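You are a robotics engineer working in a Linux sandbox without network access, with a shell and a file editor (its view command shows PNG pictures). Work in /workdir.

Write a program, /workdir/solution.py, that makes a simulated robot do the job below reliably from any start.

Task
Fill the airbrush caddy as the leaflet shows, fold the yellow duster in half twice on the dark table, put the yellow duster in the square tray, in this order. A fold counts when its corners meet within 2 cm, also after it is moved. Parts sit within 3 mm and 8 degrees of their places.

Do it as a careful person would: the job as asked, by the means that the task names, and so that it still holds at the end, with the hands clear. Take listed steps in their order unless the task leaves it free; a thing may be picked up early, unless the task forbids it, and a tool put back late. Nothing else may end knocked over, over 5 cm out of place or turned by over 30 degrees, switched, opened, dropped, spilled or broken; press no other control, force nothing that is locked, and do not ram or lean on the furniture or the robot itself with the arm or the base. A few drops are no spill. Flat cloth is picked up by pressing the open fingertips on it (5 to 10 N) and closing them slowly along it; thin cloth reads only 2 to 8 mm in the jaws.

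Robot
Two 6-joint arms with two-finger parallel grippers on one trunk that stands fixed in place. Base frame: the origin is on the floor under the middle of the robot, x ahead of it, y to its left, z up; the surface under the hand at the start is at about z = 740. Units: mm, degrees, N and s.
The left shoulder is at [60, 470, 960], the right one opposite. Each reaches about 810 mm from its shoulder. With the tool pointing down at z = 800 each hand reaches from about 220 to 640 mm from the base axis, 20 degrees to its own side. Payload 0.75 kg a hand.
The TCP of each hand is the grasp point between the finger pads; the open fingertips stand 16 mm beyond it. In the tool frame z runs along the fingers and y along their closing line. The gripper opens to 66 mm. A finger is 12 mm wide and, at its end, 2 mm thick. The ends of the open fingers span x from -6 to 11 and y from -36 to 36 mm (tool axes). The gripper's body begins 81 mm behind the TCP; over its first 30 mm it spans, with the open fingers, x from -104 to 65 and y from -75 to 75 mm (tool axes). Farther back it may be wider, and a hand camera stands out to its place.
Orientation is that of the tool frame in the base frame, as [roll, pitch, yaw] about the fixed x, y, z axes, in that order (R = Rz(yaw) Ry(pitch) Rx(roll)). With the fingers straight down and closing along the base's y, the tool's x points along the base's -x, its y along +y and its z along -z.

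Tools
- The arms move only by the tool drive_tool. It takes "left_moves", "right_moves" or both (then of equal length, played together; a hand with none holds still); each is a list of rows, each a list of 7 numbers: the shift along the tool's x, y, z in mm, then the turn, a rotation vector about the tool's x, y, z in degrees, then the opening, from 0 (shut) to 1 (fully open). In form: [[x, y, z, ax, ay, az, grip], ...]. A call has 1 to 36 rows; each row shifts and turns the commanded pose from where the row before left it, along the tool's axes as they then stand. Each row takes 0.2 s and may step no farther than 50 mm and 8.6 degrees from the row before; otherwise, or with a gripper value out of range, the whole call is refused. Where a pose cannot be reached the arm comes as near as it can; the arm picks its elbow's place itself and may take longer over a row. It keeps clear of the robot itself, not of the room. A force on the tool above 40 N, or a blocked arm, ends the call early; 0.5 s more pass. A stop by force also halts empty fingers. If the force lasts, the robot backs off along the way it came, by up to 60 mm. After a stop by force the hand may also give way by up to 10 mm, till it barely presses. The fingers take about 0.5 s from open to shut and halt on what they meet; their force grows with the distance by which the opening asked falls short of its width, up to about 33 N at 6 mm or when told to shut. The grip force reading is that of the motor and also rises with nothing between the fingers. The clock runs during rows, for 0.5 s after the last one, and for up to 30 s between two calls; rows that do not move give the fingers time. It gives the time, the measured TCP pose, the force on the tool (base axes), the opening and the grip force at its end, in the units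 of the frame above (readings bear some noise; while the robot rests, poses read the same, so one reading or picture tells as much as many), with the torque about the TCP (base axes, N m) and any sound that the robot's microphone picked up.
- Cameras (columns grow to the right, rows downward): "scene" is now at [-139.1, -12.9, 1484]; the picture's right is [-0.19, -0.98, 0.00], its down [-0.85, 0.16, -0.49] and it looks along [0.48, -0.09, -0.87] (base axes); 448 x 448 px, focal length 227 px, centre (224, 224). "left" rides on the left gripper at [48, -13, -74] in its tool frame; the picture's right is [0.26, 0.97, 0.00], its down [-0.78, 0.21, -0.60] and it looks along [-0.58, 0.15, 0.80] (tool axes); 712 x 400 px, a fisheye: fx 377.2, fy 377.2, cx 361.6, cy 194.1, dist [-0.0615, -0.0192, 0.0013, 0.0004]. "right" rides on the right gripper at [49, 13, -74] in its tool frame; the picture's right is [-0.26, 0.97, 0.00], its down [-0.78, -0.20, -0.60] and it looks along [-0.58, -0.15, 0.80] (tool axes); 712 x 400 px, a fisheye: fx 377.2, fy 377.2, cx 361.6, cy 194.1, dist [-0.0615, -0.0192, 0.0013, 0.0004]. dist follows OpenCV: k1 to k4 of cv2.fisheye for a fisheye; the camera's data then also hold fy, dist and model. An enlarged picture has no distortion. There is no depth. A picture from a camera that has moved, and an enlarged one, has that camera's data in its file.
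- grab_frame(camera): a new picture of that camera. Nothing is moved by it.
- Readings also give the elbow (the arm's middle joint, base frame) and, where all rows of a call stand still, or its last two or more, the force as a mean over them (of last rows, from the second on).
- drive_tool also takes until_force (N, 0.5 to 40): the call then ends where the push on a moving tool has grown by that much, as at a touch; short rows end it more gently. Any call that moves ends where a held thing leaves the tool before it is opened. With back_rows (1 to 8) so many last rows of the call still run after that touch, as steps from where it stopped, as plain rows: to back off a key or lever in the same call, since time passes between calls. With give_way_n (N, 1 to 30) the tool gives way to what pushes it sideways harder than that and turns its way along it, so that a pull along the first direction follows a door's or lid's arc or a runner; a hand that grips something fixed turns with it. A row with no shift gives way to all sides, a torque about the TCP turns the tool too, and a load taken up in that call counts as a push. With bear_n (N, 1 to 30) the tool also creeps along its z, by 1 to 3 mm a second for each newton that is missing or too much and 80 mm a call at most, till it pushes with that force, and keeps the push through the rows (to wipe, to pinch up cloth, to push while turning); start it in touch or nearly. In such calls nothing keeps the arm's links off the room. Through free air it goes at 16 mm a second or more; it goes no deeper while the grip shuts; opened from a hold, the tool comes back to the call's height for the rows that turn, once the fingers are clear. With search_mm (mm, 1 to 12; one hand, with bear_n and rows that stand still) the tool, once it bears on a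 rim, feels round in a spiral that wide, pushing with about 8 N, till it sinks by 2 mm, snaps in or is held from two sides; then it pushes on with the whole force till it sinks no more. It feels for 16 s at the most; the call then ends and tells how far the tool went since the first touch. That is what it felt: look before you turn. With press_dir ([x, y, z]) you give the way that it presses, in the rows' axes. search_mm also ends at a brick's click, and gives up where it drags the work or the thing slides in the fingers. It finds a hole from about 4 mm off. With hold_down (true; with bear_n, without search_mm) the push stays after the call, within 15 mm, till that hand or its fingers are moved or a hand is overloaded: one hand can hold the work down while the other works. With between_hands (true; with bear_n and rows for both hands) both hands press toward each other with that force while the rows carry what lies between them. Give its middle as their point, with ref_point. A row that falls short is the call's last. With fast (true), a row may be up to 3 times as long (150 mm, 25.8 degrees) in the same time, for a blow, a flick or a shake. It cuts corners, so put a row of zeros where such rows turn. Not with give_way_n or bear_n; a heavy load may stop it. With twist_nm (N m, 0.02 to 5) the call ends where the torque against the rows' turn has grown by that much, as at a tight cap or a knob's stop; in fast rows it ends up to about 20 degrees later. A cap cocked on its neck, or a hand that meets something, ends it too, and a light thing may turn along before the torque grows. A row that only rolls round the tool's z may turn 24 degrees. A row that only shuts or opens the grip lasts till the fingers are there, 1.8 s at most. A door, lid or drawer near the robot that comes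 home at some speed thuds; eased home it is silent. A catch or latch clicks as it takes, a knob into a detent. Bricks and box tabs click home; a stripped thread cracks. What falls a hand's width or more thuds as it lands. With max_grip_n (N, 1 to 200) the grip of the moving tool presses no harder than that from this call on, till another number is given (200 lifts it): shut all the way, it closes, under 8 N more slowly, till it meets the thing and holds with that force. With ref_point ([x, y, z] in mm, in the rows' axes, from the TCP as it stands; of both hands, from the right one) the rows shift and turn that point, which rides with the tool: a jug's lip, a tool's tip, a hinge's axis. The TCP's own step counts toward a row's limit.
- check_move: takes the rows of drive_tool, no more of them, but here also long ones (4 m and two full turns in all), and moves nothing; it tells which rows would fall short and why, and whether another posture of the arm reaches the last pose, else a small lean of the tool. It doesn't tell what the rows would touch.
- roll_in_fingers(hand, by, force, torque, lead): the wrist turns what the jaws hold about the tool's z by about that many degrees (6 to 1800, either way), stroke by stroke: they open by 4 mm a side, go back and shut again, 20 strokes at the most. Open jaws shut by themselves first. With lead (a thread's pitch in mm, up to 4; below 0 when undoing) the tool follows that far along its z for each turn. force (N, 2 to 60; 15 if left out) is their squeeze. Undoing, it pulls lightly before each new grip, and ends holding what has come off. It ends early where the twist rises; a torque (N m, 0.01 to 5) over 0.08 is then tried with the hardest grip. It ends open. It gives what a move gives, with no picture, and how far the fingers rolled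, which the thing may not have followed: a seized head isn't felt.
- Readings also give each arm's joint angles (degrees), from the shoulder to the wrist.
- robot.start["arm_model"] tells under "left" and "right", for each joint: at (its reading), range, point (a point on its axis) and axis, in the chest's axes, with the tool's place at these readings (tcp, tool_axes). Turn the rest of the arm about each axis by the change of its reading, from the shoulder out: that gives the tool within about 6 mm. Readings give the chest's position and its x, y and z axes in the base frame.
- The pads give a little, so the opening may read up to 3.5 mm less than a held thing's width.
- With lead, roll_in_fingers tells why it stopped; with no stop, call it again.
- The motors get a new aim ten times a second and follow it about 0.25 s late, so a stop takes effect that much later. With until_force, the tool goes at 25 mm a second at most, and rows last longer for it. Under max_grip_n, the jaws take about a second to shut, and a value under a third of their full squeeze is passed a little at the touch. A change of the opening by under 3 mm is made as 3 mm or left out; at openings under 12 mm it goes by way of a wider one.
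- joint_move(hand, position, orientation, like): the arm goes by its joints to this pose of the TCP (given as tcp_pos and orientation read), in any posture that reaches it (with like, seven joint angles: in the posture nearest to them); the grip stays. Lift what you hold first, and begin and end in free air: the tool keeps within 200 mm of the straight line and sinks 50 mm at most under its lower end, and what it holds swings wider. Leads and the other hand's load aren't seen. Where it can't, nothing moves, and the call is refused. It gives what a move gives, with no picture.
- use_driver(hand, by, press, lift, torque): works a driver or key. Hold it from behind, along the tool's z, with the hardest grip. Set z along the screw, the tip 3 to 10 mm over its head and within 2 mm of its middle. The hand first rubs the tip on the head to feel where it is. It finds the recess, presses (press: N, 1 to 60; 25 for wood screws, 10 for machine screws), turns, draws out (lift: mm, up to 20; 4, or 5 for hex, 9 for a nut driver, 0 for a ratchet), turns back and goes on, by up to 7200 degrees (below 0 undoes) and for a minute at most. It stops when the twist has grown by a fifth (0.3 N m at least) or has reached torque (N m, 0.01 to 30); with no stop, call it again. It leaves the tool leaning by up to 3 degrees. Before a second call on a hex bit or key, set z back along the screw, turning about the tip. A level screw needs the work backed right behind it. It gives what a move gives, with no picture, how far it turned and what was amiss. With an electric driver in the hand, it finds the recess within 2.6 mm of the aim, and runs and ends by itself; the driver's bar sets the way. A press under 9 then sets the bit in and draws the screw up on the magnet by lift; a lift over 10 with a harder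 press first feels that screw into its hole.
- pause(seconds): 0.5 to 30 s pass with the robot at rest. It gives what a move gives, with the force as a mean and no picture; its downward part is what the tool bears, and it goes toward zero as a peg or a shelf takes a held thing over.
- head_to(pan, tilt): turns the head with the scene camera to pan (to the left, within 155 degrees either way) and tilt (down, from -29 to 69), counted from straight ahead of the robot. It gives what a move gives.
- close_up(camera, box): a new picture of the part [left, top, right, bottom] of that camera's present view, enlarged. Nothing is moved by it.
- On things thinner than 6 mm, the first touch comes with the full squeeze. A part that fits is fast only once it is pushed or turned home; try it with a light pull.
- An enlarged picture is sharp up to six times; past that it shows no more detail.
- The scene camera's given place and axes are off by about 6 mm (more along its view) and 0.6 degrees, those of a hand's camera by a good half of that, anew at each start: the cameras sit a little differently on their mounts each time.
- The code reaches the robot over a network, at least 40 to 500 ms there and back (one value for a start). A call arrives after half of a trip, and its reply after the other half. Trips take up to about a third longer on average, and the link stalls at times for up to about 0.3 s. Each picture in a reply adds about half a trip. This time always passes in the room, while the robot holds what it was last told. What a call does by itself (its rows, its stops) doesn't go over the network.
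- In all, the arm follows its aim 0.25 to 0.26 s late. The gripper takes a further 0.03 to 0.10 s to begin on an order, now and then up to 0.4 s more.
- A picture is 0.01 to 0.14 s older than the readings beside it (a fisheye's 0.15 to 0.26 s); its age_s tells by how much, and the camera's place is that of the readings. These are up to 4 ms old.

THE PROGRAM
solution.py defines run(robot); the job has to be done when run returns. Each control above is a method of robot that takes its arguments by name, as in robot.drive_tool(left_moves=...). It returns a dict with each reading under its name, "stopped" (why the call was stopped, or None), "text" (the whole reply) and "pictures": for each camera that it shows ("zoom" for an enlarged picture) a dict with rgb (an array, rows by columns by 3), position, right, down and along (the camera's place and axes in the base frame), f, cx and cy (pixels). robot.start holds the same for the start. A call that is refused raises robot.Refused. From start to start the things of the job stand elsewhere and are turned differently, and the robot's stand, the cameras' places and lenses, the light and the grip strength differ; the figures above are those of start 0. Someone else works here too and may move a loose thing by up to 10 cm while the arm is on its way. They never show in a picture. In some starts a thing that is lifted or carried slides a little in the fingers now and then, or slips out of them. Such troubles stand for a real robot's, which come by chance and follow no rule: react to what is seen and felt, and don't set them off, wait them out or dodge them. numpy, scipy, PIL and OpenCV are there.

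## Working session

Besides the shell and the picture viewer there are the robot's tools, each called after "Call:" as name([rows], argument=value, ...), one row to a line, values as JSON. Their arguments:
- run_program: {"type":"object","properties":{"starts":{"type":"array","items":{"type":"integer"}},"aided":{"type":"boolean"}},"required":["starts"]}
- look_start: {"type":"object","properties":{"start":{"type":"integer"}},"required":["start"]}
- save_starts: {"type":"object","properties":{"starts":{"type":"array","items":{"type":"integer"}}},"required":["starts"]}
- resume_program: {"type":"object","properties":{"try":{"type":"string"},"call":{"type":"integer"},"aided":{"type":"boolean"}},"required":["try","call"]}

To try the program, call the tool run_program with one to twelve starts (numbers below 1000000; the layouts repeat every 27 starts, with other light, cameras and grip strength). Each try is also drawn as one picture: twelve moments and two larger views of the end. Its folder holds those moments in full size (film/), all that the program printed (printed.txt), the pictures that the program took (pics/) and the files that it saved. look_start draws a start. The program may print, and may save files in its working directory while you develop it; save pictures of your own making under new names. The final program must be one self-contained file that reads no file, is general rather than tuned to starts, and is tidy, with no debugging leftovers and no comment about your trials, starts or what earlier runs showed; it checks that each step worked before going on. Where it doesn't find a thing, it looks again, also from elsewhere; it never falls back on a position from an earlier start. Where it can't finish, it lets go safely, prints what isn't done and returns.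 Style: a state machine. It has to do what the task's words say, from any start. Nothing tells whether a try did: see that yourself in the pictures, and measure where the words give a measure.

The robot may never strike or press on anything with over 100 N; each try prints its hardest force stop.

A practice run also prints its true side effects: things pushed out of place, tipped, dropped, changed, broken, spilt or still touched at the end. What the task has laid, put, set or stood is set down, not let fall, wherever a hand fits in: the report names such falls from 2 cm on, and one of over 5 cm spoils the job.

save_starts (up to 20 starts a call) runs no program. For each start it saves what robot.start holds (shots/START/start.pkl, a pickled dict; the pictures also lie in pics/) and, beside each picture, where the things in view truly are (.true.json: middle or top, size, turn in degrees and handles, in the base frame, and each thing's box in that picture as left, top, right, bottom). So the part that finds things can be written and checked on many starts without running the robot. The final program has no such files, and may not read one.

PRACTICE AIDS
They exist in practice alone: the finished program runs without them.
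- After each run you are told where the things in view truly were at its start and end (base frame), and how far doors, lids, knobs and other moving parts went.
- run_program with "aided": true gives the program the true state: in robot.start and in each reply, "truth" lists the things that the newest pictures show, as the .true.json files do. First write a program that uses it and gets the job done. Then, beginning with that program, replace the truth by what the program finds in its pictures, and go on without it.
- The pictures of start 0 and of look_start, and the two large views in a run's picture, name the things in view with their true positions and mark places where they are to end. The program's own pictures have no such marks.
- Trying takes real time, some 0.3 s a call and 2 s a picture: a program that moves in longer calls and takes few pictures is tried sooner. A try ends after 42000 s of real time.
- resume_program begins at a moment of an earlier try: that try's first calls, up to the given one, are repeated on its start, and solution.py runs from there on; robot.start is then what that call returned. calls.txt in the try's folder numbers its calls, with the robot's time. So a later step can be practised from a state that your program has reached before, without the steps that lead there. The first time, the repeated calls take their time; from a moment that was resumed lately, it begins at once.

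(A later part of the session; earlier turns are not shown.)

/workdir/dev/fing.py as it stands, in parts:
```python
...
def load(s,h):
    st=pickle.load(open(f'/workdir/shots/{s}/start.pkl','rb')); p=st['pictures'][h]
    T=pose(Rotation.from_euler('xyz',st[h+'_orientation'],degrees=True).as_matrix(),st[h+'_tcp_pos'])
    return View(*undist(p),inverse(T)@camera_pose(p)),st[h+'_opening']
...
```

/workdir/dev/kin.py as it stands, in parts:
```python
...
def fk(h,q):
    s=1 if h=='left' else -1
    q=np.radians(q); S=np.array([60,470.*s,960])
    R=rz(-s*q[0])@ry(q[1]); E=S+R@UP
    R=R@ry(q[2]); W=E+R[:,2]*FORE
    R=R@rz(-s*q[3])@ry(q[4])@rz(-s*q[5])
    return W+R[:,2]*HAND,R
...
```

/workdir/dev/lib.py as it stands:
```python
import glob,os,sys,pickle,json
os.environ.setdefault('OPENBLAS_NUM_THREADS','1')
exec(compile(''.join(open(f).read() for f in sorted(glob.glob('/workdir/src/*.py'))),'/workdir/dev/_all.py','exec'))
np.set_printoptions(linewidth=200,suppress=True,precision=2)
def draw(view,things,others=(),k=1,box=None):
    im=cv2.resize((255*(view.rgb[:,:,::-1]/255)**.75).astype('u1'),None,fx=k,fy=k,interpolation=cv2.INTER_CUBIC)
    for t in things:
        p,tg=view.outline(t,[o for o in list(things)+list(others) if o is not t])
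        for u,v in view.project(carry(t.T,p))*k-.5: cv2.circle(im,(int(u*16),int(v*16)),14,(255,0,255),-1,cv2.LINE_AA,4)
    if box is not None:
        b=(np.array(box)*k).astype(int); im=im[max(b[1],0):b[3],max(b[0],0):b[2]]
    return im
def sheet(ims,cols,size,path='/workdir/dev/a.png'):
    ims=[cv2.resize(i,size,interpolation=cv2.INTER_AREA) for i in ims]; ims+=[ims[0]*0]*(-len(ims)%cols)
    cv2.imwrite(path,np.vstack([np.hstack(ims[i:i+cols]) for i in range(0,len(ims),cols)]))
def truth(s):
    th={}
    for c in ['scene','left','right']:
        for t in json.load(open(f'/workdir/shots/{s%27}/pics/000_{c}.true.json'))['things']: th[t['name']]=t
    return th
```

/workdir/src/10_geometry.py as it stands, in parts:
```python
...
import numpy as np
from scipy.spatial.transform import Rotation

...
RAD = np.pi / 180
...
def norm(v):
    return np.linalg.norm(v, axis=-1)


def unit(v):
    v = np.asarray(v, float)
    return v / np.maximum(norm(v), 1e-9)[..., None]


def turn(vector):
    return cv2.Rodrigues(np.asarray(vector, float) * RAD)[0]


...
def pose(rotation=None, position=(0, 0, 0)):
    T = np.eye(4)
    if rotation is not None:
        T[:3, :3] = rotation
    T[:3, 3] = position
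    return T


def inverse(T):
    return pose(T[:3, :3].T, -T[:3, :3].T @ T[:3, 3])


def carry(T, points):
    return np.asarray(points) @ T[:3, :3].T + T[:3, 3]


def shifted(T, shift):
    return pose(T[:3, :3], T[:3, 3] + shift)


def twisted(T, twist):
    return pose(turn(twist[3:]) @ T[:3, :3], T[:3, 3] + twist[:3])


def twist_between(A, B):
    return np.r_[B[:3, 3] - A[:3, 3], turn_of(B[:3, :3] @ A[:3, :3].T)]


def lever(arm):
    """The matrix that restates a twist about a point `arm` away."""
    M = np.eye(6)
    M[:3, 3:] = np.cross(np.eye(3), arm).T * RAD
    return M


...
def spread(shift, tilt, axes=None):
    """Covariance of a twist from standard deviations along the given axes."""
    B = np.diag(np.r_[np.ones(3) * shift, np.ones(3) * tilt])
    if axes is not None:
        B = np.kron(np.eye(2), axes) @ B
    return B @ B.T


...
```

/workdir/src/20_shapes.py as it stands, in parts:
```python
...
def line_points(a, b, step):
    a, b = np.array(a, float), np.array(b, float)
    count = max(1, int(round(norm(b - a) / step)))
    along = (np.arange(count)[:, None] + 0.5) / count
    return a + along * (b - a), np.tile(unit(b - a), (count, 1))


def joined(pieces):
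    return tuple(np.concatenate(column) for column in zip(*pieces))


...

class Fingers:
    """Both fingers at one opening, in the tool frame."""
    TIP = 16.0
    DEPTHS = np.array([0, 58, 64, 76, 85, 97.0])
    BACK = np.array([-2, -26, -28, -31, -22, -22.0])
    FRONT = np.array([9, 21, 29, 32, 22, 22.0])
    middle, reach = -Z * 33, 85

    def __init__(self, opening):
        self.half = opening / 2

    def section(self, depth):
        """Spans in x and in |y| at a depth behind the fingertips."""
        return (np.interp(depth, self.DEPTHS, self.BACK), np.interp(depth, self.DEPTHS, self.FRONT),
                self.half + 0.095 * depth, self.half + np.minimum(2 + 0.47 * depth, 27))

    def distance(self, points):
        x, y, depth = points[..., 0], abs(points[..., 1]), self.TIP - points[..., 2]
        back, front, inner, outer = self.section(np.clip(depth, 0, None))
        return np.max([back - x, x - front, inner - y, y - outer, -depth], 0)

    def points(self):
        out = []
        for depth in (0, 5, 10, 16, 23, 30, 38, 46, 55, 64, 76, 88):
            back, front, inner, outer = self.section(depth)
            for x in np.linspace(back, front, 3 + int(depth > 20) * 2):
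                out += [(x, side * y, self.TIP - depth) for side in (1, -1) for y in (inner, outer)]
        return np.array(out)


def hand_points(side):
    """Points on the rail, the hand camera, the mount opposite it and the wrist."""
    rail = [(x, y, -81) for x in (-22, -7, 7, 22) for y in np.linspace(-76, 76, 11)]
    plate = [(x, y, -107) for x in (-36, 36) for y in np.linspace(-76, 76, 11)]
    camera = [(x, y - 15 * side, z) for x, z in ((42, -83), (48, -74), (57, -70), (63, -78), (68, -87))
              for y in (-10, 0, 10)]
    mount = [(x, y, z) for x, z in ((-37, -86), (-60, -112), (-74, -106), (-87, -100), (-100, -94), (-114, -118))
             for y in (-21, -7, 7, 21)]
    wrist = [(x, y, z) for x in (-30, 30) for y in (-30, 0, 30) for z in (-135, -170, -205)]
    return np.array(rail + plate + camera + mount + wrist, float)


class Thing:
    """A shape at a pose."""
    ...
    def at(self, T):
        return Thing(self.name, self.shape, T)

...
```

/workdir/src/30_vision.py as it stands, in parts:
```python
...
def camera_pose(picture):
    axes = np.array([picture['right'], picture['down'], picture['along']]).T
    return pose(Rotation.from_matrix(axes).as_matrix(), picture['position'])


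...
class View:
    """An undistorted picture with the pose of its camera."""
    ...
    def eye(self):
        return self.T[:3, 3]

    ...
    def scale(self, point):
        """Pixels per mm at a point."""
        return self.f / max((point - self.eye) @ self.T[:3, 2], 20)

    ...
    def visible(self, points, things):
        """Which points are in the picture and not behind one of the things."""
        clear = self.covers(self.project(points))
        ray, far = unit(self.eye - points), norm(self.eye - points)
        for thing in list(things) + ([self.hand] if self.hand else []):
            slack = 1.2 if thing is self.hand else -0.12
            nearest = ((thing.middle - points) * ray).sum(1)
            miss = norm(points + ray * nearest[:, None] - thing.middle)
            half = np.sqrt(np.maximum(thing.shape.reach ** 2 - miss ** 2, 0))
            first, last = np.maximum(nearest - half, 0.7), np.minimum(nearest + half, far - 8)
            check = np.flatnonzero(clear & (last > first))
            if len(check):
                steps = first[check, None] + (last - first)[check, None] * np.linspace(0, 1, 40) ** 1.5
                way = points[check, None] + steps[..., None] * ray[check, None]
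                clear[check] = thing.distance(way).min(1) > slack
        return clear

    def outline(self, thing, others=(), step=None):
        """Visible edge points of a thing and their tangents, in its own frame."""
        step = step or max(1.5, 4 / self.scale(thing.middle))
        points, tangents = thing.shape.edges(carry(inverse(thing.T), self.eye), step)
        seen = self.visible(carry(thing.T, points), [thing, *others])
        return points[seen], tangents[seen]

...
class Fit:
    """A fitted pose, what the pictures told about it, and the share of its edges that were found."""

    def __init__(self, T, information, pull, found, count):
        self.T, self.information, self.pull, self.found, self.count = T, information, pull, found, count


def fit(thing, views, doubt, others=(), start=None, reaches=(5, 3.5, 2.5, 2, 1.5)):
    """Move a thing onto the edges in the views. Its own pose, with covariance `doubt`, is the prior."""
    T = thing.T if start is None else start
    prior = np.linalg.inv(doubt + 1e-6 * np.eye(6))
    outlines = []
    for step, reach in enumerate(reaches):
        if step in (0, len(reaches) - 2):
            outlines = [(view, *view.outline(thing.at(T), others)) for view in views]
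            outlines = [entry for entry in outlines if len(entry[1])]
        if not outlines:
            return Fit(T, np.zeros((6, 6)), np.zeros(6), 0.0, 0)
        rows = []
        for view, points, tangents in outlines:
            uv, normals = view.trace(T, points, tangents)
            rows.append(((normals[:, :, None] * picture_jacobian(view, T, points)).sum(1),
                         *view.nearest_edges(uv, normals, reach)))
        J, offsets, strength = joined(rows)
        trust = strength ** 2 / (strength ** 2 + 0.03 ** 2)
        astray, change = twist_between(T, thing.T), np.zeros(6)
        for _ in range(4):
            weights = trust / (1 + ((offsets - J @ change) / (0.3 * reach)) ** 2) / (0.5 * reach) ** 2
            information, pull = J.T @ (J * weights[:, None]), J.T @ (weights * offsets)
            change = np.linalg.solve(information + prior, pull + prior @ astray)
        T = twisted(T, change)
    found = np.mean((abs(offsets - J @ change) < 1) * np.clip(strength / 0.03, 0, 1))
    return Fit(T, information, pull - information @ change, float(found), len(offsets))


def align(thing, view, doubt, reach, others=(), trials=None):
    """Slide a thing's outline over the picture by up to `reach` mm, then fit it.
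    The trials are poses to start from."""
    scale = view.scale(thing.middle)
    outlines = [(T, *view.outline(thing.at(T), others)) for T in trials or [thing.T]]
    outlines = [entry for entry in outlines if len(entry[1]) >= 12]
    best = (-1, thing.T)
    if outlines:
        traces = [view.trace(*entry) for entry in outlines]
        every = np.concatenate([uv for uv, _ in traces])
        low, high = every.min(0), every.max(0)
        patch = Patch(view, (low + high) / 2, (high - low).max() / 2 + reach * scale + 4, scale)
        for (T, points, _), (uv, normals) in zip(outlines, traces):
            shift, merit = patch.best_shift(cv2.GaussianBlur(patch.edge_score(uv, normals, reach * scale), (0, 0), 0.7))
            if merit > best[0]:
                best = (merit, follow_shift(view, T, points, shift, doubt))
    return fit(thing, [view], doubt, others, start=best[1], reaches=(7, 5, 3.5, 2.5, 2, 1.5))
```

```bash
cd /workdir && python - <<'E'
s=open('src/20_shapes.py').read()
a=s.index("class Fingers:"); b=s.index("def hand_points")
s=s[:a]+'''class Fingers:
    """Both fingers at one opening, in the tool frame."""
    TIP = 16.0
    DEPTHS = np.array([0, 58, 64, 76, 85, 97.0])
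    BACK = np.array([-1, -21.5, -27, -31, -22, -22.0])
    FRONT = np.array([8.5, 20.7, 29, 32, 22, 22.0])
    middle, reach = -Z * 33, 85

    def __init__(self, opening):
        self.half = opening / 2 + 0.5

    def section(self, depth):
        """Spans in x and in |y| at a depth behind the fingertips."""
        return (np.interp(depth, self.DEPTHS, self.BACK), np.interp(depth, self.DEPTHS, self.FRONT),
                self.half + 0.09 * depth, self.half + np.minimum(2.9 + 0.41 * depth, 27))

    def distance(self, points):
        x, y, depth = points[..., 0], abs(points[..., 1]), self.TIP - points[..., 2]
        back, front, inner, outer = self.section(np.clip(depth, 0, None))
        return np.max([back - x, x - front, inner - y, y - outer, -depth], 0)

    def points(self):
        out = []
        for depth in (0, 5, 10, 16, 23, 30, 38, 46, 55, 64, 76, 88):
            back, front, inner, outer = self.section(depth)
            for x in np.linspace(back, front, 2 + depth // 20):
                out += [(x, side * y, self.TIP - depth) for side in (1, -1) for y in (inner, outer)]
        return np.array(out)


class Fingertips:
    """The outline of the fingers' ends as the hand camera sees it."""
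    middle, reach = Z * Fingers.TIP, 0

    def __init__(self, opening):
        self.fingers = Fingers(opening)

    def edges(self, eye, step):
        (back, front, inner, outer), far = self.fingers.section(0), self.fingers.section(32)
        tip = Fingers.TIP
        return joined([line_points(np.multiply(a, (1, side, 1)), np.multiply(b, (1, side, 1)), 1) for side in (1, -1)
                       for a, b in (((back, inner, tip), (far[0], far[2], tip - 32)),
                                    ((front, outer, tip), (far[1], far[3], tip - 32)),
                                    ((back + 0.5, inner, tip), (front - 0.5, inner, tip)))])


'''+s[b:]
open('src/20_shapes.py','w').write(s)
E
cat > src/40_arm.py <<'E'


# -------------------------------------------------------------------- arms

class Trouble(Exception):
    """A step did not work as planned."""


class Link:
    """The robot's controls and its newest readings."""

    def __init__(self, robot):
        self.robot, self.readings = robot, robot.start

    def call(self, control, **arguments):
        try:
            reply = getattr(self.robot, control)(**arguments)
        except self.robot.Refused as refusal:
            raise Trouble(f'{control} was refused: {refusal}') from refusal
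        if 'left_tcp_pos' in reply:
            self.readings = reply
        return reply


def hinge(axis, degrees):
    """Rotations about one base axis, for any array of angles."""
    cross = np.cross(np.eye(3), axis)
    radians = np.asarray(degrees)[..., None, None] * RAD
    return np.eye(3) + np.sin(radians) * cross + (1 - np.cos(radians)) * cross @ cross


class Chain:
    """An arm's kinematics as its motors read them. Works on stacks of poses and of joint angles."""
    UPPER_ARM, FOREARM, HAND = np.array([59.55, 0, 300]), 300.0, 199.74

    def __init__(self, side):
        self.side, self.shoulder = side, np.array([60, 470 * side, 960.0])

    def forward(self, q):
        q = np.moveaxis(q, -1, 0)
        upper = hinge(Z, -self.side * q[0]) @ hinge(Y, q[1])
        fore = upper @ hinge(Y, q[2])
        tool = fore @ hinge(Z, -self.side * q[3]) @ hinge(Y, q[4]) @ hinge(Z, -self.side * q[5])
        T = np.tile(np.eye(4), q.shape[1:] + (1, 1))
        T[..., :3, :3] = tool
        T[..., :3, 3] = self.shoulder + upper @ self.UPPER_ARM + fore[..., 2] * self.FOREARM + tool[..., 2] * self.HAND
        return T

    def joints(self, T):
        """Joint angles with the elbow up; the elbow is straight where the pose is out of reach."""
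        x, y, z = np.moveaxis(T[..., :3, 3] - T[..., :3, 2] * self.HAND - self.shoulder, -1, 0)
        upper, crook = norm(self.UPPER_ARM), np.arctan2(self.UPPER_ARM[0], self.UPPER_ARM[2])
        cosine = (x * x + y * y + z * z - upper ** 2 - self.FOREARM ** 2) / (2 * upper * self.FOREARM)
        bend = np.arccos(np.clip(cosine, -1, 1))
        lift = np.arctan2(np.hypot(x, y), z) - np.arctan2(self.FOREARM * np.sin(bend), upper + self.FOREARM * np.cos(bend))
        swivel = np.arctan2(y, x)
        wrist = hinge(Y, -(lift + bend) / RAD) @ hinge(Z, -swivel / RAD) @ T[..., :3, :3]
        return np.stack([-self.side * swivel, lift - crook, bend + crook,
                         -self.side * np.arctan2(wrist[..., 1, 2], wrist[..., 0, 2]),
                         np.arccos(np.clip(wrist[..., 2, 2], -1, 1)),
                         -self.side * np.arctan2(wrist[..., 2, 1], -wrist[..., 2, 0])], -1) / RAD


class Calibration:
    """A Kalman filter for how the true hand and its camera lie off the readings."""
    OFFSET, SAG, BASE, MOUNT, LOCAL = slice(0, 6), slice(6, 12), slice(12, 18), slice(18, 24), slice(24, 30)
    LOCAL_DOUBT = spread(1.5, 0.3)

    def __init__(self, chain, mount):
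        self.chain, self.mount, self.state = chain, mount, np.zeros(30)
        self.doubt = block_diag(np.eye(6) * 2.0 ** 2, np.eye(6) * 0.6 ** 2, spread([7, 7, 3], [0.25, 0.25, 0.7]),
                                spread([2.2, 2.2, 5.5], 0.35, mount[:3, :3]), self.LOCAL_DOUBT)

    def bend(self, q, state):
        """What the true joint angles have over the read ones: offsets, and sag under the arm's weight."""
        _, upper, elbow, roll, pitch, _ = np.moveaxis(q * RAD, -1, 0)
        fore = upper + elbow
        loads = [0 * fore, 0.6 * (np.sin(upper + 0.2) + np.sin(fore)), np.sin(fore),
                 np.sin(fore) * np.sin(roll) * np.sin(pitch),
                 np.cos(fore) * np.sin(pitch) + np.sin(fore) * np.cos(roll) * np.cos(pitch), 0 * fore]
        return state[self.OFFSET] + state[self.SAG] * np.stack(loads, -1)

    def base(self, state):
        shoulder = pose(position=self.chain.shoulder)
        return twisted(shoulder, state[self.BASE]) @ inverse(shoulder)

    def tool(self, q, state=None):
        state = self.state if state is None else state
        return twisted(self.base(state) @ self.chain.forward(q + self.bend(q, state)), state[self.LOCAL])

    def joints(self, T):
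        true = self.chain.joints(inverse(self.base(self.state)) @ twisted(T, -self.state[self.LOCAL]))
        return true - self.bend(true - self.bend(true, self.state), self.state)

    def camera(self, q, state=None):
        state = self.state if state is None else state
        return self.tool(q, state) @ twisted(self.mount, state[self.MOUNT])

    def sensitivity(self, apparent):
        """How the state changes `apparent(state)`, a pose."""
        now = apparent(self.state)
        return np.array([twist_between(now, apparent(self.state + 0.01 * e)) / 0.01 for e in np.eye(30)]).T

    def learn(self, H, doubt, twist, information):
        """Take in that a thing, expected with covariance `doubt`, was seen off by `twist`."""
        weight = np.linalg.inv(doubt)
        gain = self.doubt @ H.T @ weight
        self.state = self.state - gain @ twist
        self.doubt = self.doubt - gain @ (doubt - np.linalg.inv(weight + information)) @ gain.T

    def wander(self, travel):
        """The error that the joint model leaves changes as the arm moves."""
        keep = np.ones(30)
        keep[self.LOCAL] = np.exp(-travel / 400 - 0.002)
        self.state, self.doubt = self.state * keep, self.doubt * np.outer(keep, keep)
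        self.doubt[self.LOCAL, self.LOCAL] += self.LOCAL_DOUBT * (1 - keep[-1] ** 2)


def eased(count):
    t = np.arange(1, count + 1) / count
    return t * t * (3 - 2 * t)


def row_count(A, B, pace):
    """How many rows an eased move takes at a share of the top speed."""
    twist = twist_between(A, B)
    return int(np.ceil(1 + 1.5 * max(norm(twist[:3]) / 45, norm(twist[3:]) / 8) / pace))


def straight(A, B, pace=0.6, count=None):
    twist = twist_between(A, B)
    return np.array([twisted(A, twist * t) for t in eased(count or row_count(A, B, pace))])


class Arm:
    """One arm. Poses are true tool poses in the world; routes are lists of read joint angles."""
    LOWEST = np.array([-150, -90, 19, -160, 8, -172])
    HIGHEST = np.array([150, 68.5, 165, 160, 122, 172])
    WIDEST = 66.0

    def __init__(self, link, name):
        self.link, self.name, self.side = link, name, 1 if name == 'left' else -1
        self.chain = Chain(self.side)
        self.lens = link.robot.start['pictures'][name]
        self.calibration = Calibration(self.chain, inverse(self.read_pose()) @ camera_pose(self.lens))
        self.calibrated, self.last_look = False, self.q
        # Friction: what each joint reads over its command after moving down (row 0) or up (row 1).
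        self.lag = np.array([[0.3, 1.8, 1.1, 0.25, 0.15, 0.35], [-0.3, 0.2, 0.1, -0.25, -0.15, -0.35]])
        self.aim, self.aim_known = self.chain.forward(self.q - self.lag.mean(0)), False
        self.grip, self.held, self.parked = 1.0, None, False

    def read(self, key):
        return self.link.readings[f'{self.name}_{key}']

    def read_pose(self):
        return pose(Rotation.from_euler('xyz', self.read('orientation'), degrees=True).as_matrix(), self.read('tcp_pos'))

    @property
    def q(self):
        return np.delete(np.array(self.read('joint angles'), float), 2)

    @property
    def T(self):
        return self.calibration.tool(self.q)

    @property
    def opening(self):
        return self.read('opening')

    def margin(self, q):
        """Degrees to the nearest limit of each joint."""
        return np.minimum(q - self.LOWEST, self.HIGHEST - q)

    def route(self, poses):
        q = self.calibration.joints(poses)
        if self.margin(q).min() < -1.4 or abs(np.diff(np.vstack([self.q, q]), axis=0)).max() > 60:
            raise Trouble('a pose is out of reach')
        return q

    def aims(self, route):
        """Commanded poses that lead the joints along a route in spite of their friction."""
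        lag, before, out = self.q - self.chain.joints(self.aim), self.q, []
        for q in route:
            moving = abs(q - before) > 0.012
            lag = np.where(moving, self.lag[(q > before) * 1, np.arange(6)], lag)
            before = np.where(moving, q, before)
            out.append(self.chain.forward(before - lag))
        return out

    def learn_lag(self, before, route):
        """Update the friction estimate from where a free move ended."""
        lag = self.q - self.chain.joints(self.aim)
        steps = np.diff(np.vstack([before, route]), axis=0)
        for joint, asked in enumerate(steps.T):
            tail = np.cumsum(asked[::-1])
            if abs(tail).max() > 0.012:
                up = int(tail[np.argmax(abs(tail) > 0.012)] > 0)
                change = lag[joint] - self.lag[up, joint]
                stuck = len(route) < 5 and abs(self.q[joint] - before[joint]) < 0.01
                self.lag[up, joint] += change - stuck * (2 * up - 1) * 0.04
                self.lag[1 - up, joint] += change * (len(route) > 8) * 0.5
        middle, half = self.lag.mean(0), np.maximum((self.lag[0] - self.lag[1]) / 2, 0.02)
        self.lag = middle + np.outer((1, -1), half)

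    def follow(self, route, opening=None, free=True, **options):
        return drive({self: route}, opening, free, **options)

    def move(self, T, opening=None, pace=0.6, free=True, **options):
        """Go straight to a pose."""
        return self.follow(self.route(straight(self.T, T, pace)), opening, free, **options)

    def miss(self, T, point):
        """How far a point of the tool is from where the pose T would put it."""
        return carry(T, point) - carry(self.T, point)

    def settle(self, T, point=(0, 0, 10), within=0.5, tries=4):
        """Correct the pose until a point of the tool is in its place."""
        for _ in range(tries):
            if norm(self.miss(T, point) * (1, 1, 0.5)) < within:
                break
            self.move(T, pace=0.3)

    def jump(self, q):
        """Go by joint_move, which also tells the commanded pose anew."""
        aim = self.chain.forward(q - self.lag.mean(0))
        reply = self.link.call('joint_move', hand=self.name, position=aim[:3, 3].tolist(),
                               orientation=Rotation.from_matrix(aim[:3, :3]).as_euler('xyz', degrees=True).tolist(),
                               like=np.insert(q, 2, 0).tolist())
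        self.aim, self.aim_known = aim, not reply['stopped']

    def set_opening(self, opening, **options):
        self.follow([self.q], opening, False, **options)

    def look(self, points):
        """An enlarged picture of the hand camera that holds the points."""
        self.calibration.wander(abs(self.q - self.last_look) @ (8, 8, 6, 4, 4, 2))
        self.last_look = self.q
        T, lens = self.calibration.camera(self.q), self.lens
        local = carry(inverse(T), points)
        off_axis = np.minimum(np.arctan2(norm(local[:, :2]), local[:, 2]), 1.0)
        radius = off_axis * (1 + np.polyval([*lens['dist'][::-1], 0], off_axis ** 2))
        uv = unit(local[:, :2]) * radius[:, None] * lens['f'] + (lens['cx'], lens['cy'])
        size = np.array(lens['rgb'].shape[1::-1])
        half = np.minimum(np.clip(np.ptp(uv, axis=0).max() / 2 + 6, 65, 260), size / 2)
        centre = np.clip((uv.min(0) + uv.max(0)) / 2, half, size - half)
        box = np.r_[centre - half, centre + half].astype(int).tolist()
        picture = self.link.call('close_up', camera=self.name, box=box)['pictures']['zoom']
        return View(picture['rgb'], picture['f'], (picture['cx'], picture['cy']), T,
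                    Thing('fingers', Fingers(self.opening), self.T))

    def observe(self, view, thing, own_doubt, others=(), least=0.45):
        """Find a thing near its expected pose, and learn about the arm from it. Gives the thing as seen, or None."""
        calibration, q = self.calibration, self.q
        seen_from_camera = inverse(view.T) @ thing.T
        H = calibration.sensitivity(lambda state: calibration.camera(q, state) @ seen_from_camera)
        doubt = H @ calibration.doubt @ H.T + own_doubt
        found = search(thing, view, doubt, others)
        if found.found < least or found.count < 20:
            return None
        twist = twist_between(thing.T, found.T)
        if twist @ np.linalg.solve(doubt, twist) < 40:
            calibration.learn(H, doubt, twist, found.information / 4)
        correction = calibration.camera(q) @ inverse(view.T)
        view.T, view.hand = calibration.camera(q), view.hand.at(self.T)
        return thing.at(correction @ found.T)

    def find_fingertips(self):
        """Learn where the hand camera sits from the fingertips in its picture."""
        calibration, tips = self.calibration, Thing('fingertips', Fingertips(self.opening), np.eye(4))
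        view = self.look(carry(self.T, [(x, y, 16) for x in (-25, 20) for y in (-55, 55)]))
        view.T, view.hand = twisted(calibration.mount, calibration.state[calibration.MOUNT]), None
        H = calibration.sensitivity(lambda state: twisted(calibration.mount, state[calibration.MOUNT]) @ inverse(view.T))
        doubt = H @ calibration.doubt @ H.T + spread(0.15, 0.2)
        found = search(tips, view, doubt)
        if found.found > 0.6:
            calibration.learn(H, doubt, twist_between(tips.T, found.T), found.information / 4)
        return found.found > 0.6


def drive(routes, opening=None, free=True, expect_stop=False, **options):
    """Play routes of equal length for one or both arms. `opening` is one width or one for each row."""
    arms = list(routes)
    link, before = arms[0].link, [arm.q for arm in arms]
    aims = [arm.aims(routes[arm]) for arm in arms]
    rows = [[] for _ in arms]
    for index, goals in enumerate(zip(*aims)):
        twists = [twist_between(arm.aim, goal) for arm, goal in zip(arms, goals)]
        pieces = int(max(max(norm(twist[:3]) / 49, norm(twist[3:]) / 8.5) for twist in twists)) + 1
        for arm, twist, moves in zip(arms, twists, rows):
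            if opening is not None:
                arm.grip = float(np.clip(np.broadcast_to(opening, len(aims[0]))[index] / arm.WIDEST, 0, 1))
            for _ in range(pieces):
                moves.append([*(twist[:3] @ arm.aim[:3, :3] / pieces), *(twist[3:] @ arm.aim[:3, :3] / pieces), arm.grip])
                arm.aim = twisted(arm.aim, twist / pieces)
    for arm, moves in zip(arms, rows):
        moves.append([0, 0, 0, 0, 0, 0, arm.grip])
        arm.parked = False
    calls = np.array_split(np.array(rows), (len(rows[0]) + 35) // 36, axis=1)
    for call in calls:
        try:
            stopped = link.call('drive_tool', **options,
                                **{f'{arm.name}_moves': moves.tolist() for arm, moves in zip(arms, call)})['stopped']
        except Trouble as refusal:
            stopped = str(refusal)
        if stopped or 'bear_n' in options:
            for arm in arms:
                arm.aim, arm.aim_known = arm.chain.forward(arm.q - arm.lag.mean(0)), False
        if stopped:
            if expect_stop:
                return stopped
            raise Trouble(f'the move was stopped: {stopped}')
    if free:
        for arm, q in zip(arms, before):
            arm.learn_lag(q, routes[arm])
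    return None
E
python - <<'E'
s=open('/workdir/src/10_geometry.py').read()
s=s.replace("from scipy.spatial","from scipy.linalg import block_diag\nfrom scipy.spatial")
s=s.replace('''def shifted(T, shift):
    return pose(T[:3, :3], T[:3, 3] + shift)


def twisted(T, twist):
    return pose(turn(twist[3:]) @ T[:3, :3], T[:3, 3] + twist[:3])
''','''def shifted(T, shift):
    T = T.copy()
    T[..., :3, 3] += shift
    return T


def twisted(T, twist):
    T = shifted(T, twist[:3])
    T[..., :3, :3] = turn(twist[3:]) @ T[..., :3, :3]
    return T
''')
open('/workdir/src/10_geometry.py','w').write(s)
s=open('/workdir/src/30_vision.py').read()
s+='''

def search(thing, view, doubt, others=()):
    """Align a thing, trying as many distances and rolls as its covariance calls for."""
    sight = unit(thing.middle - view.eye)
    points = carry(thing.T, view.outline(thing, others)[0])
    if len(points) < 12:
        return Fit(thing.T, np.zeros((6, 6)), 0.0, 0)
    centre = points.mean(0)
    size = norm(np.cross(points - centre, sight)).mean()
    M = lever(centre - thing.T[:3, 3])
    local = M @ doubt @ M.T
    steps = []
    for direction, grain in ((np.r_[sight, 0, 0, 0], norm(centre - view.eye) / size), (np.r_[0, 0, 0, sight], 1 / size / RAD)):
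        grain *= max(0.8, 2.5 / view.scale(centre))
        count = min(int(2.5 * np.sqrt(direction @ local @ direction) / grain + 0.5), 7)
        steps.append([direction * grain * k for k in range(-count, count + 1)])
    pivot = pose(position=centre)
    trials = [twisted(pivot, a + b) @ inverse(pivot) @ thing.T for a in steps[0] for b in steps[1]]
    across = np.eye(3) - np.outer(sight, sight)
    reach = 2 + 3 * np.sqrt(np.linalg.eigvalsh(across @ local[:3, :3] @ across)[-1])
    return align(thing, view, doubt, reach, others, trials)
'''
s=s.replace("def __init__(self, T, information, pull, found, count):\n        self.T, self.information, self.pull, self.found, self.count = T, information, pull, found, count","def __init__(self, T, information, found, count):\n        self.T, self.information, self.found, self.count = T, information, found, count")
s=s.replace("return Fit(T, np.zeros((6, 6)), np.zeros(6), 0.0, 0)","return Fit(T, np.zeros((6, 6)), 0.0, 0)").replace("Fit(T, information, pull - information @ change, float(found), len(offsets))","Fit(T, information, float(found), len(offsets))")
s=s.replace('''    outlines = [(T, *view.outline(thing.at(T), others)) for T in trials or [thing.T]]
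    outlines = [entry for entry in outlines if len(entry[1]) >= 12]
''','''    outline = view.outline(thing, others)
    outlines = [(T, *outline) for T in trials or [thing.T] if len(outline[0]) >= 12]
''')
s=s.replace("check = np.flatnonzero(clear & (last > first))","check = np.flatnonzero(clear & (last > first) & (half > 0))")
open('/workdir/src/30_vision.py','w').write(s)
E
cd dev && cat > t1.py <<'E'
from fing import *
import kin,time
for side,h in((1,'left'),(-1,'right')):
    c=Chain(side); q=np.array([[20,30,70,25,60,-40.],[-10,10,100,-50,30,140]]); T=c.forward(q); print(abs(c.joints(T)-q).max(),abs(kin.fk(h,q[1])[0]-T[1,:3,3]).max(),abs(kin.fk(h,q[1])[1]-T[1,:3,:3]).max())
print(lever(np.array([1.,0,0]))@[0,0,0,0,0,1/RAD])
out=[];t=time.time()
for s in range(27):
  for h in('left','right'):
    v,g=load(s,h); f=search(Thing('',Fingertips(g),np.eye(4)),v,spread([2.2,2.2,5.5],.4,v.T[:3,:3])); out.append(f.found)
print(np.round(out,1),time.time()-t)
E
python t1.py
```

```text
4.263256414560601e-14 0.0 0.0
4.263256414560601e-14 0.0 0.0
[ 0.   1.   0.   0.   0.  57.3]
[0.9 0.9 0.9 0.9 0.9 0.9 0.8 0.8 0.9 0.9 0.9 0.9 0.8 0.9 0.9 0.9 0.9 0.9 0.9 0.9 0.9 0.9 0.9 0.9 0.9 0.9 0.8 0.9 0.8 0.9 0.8 0.8 0.9 0.9 0.9 0.9 1.  0.8 0.7 0.8 0.8 0.8 1.  0.9 0.9 1.  0.9 0.9 0.9
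 0.8 0.9 0.9 0.9 0.5] 5.537564754486084
```

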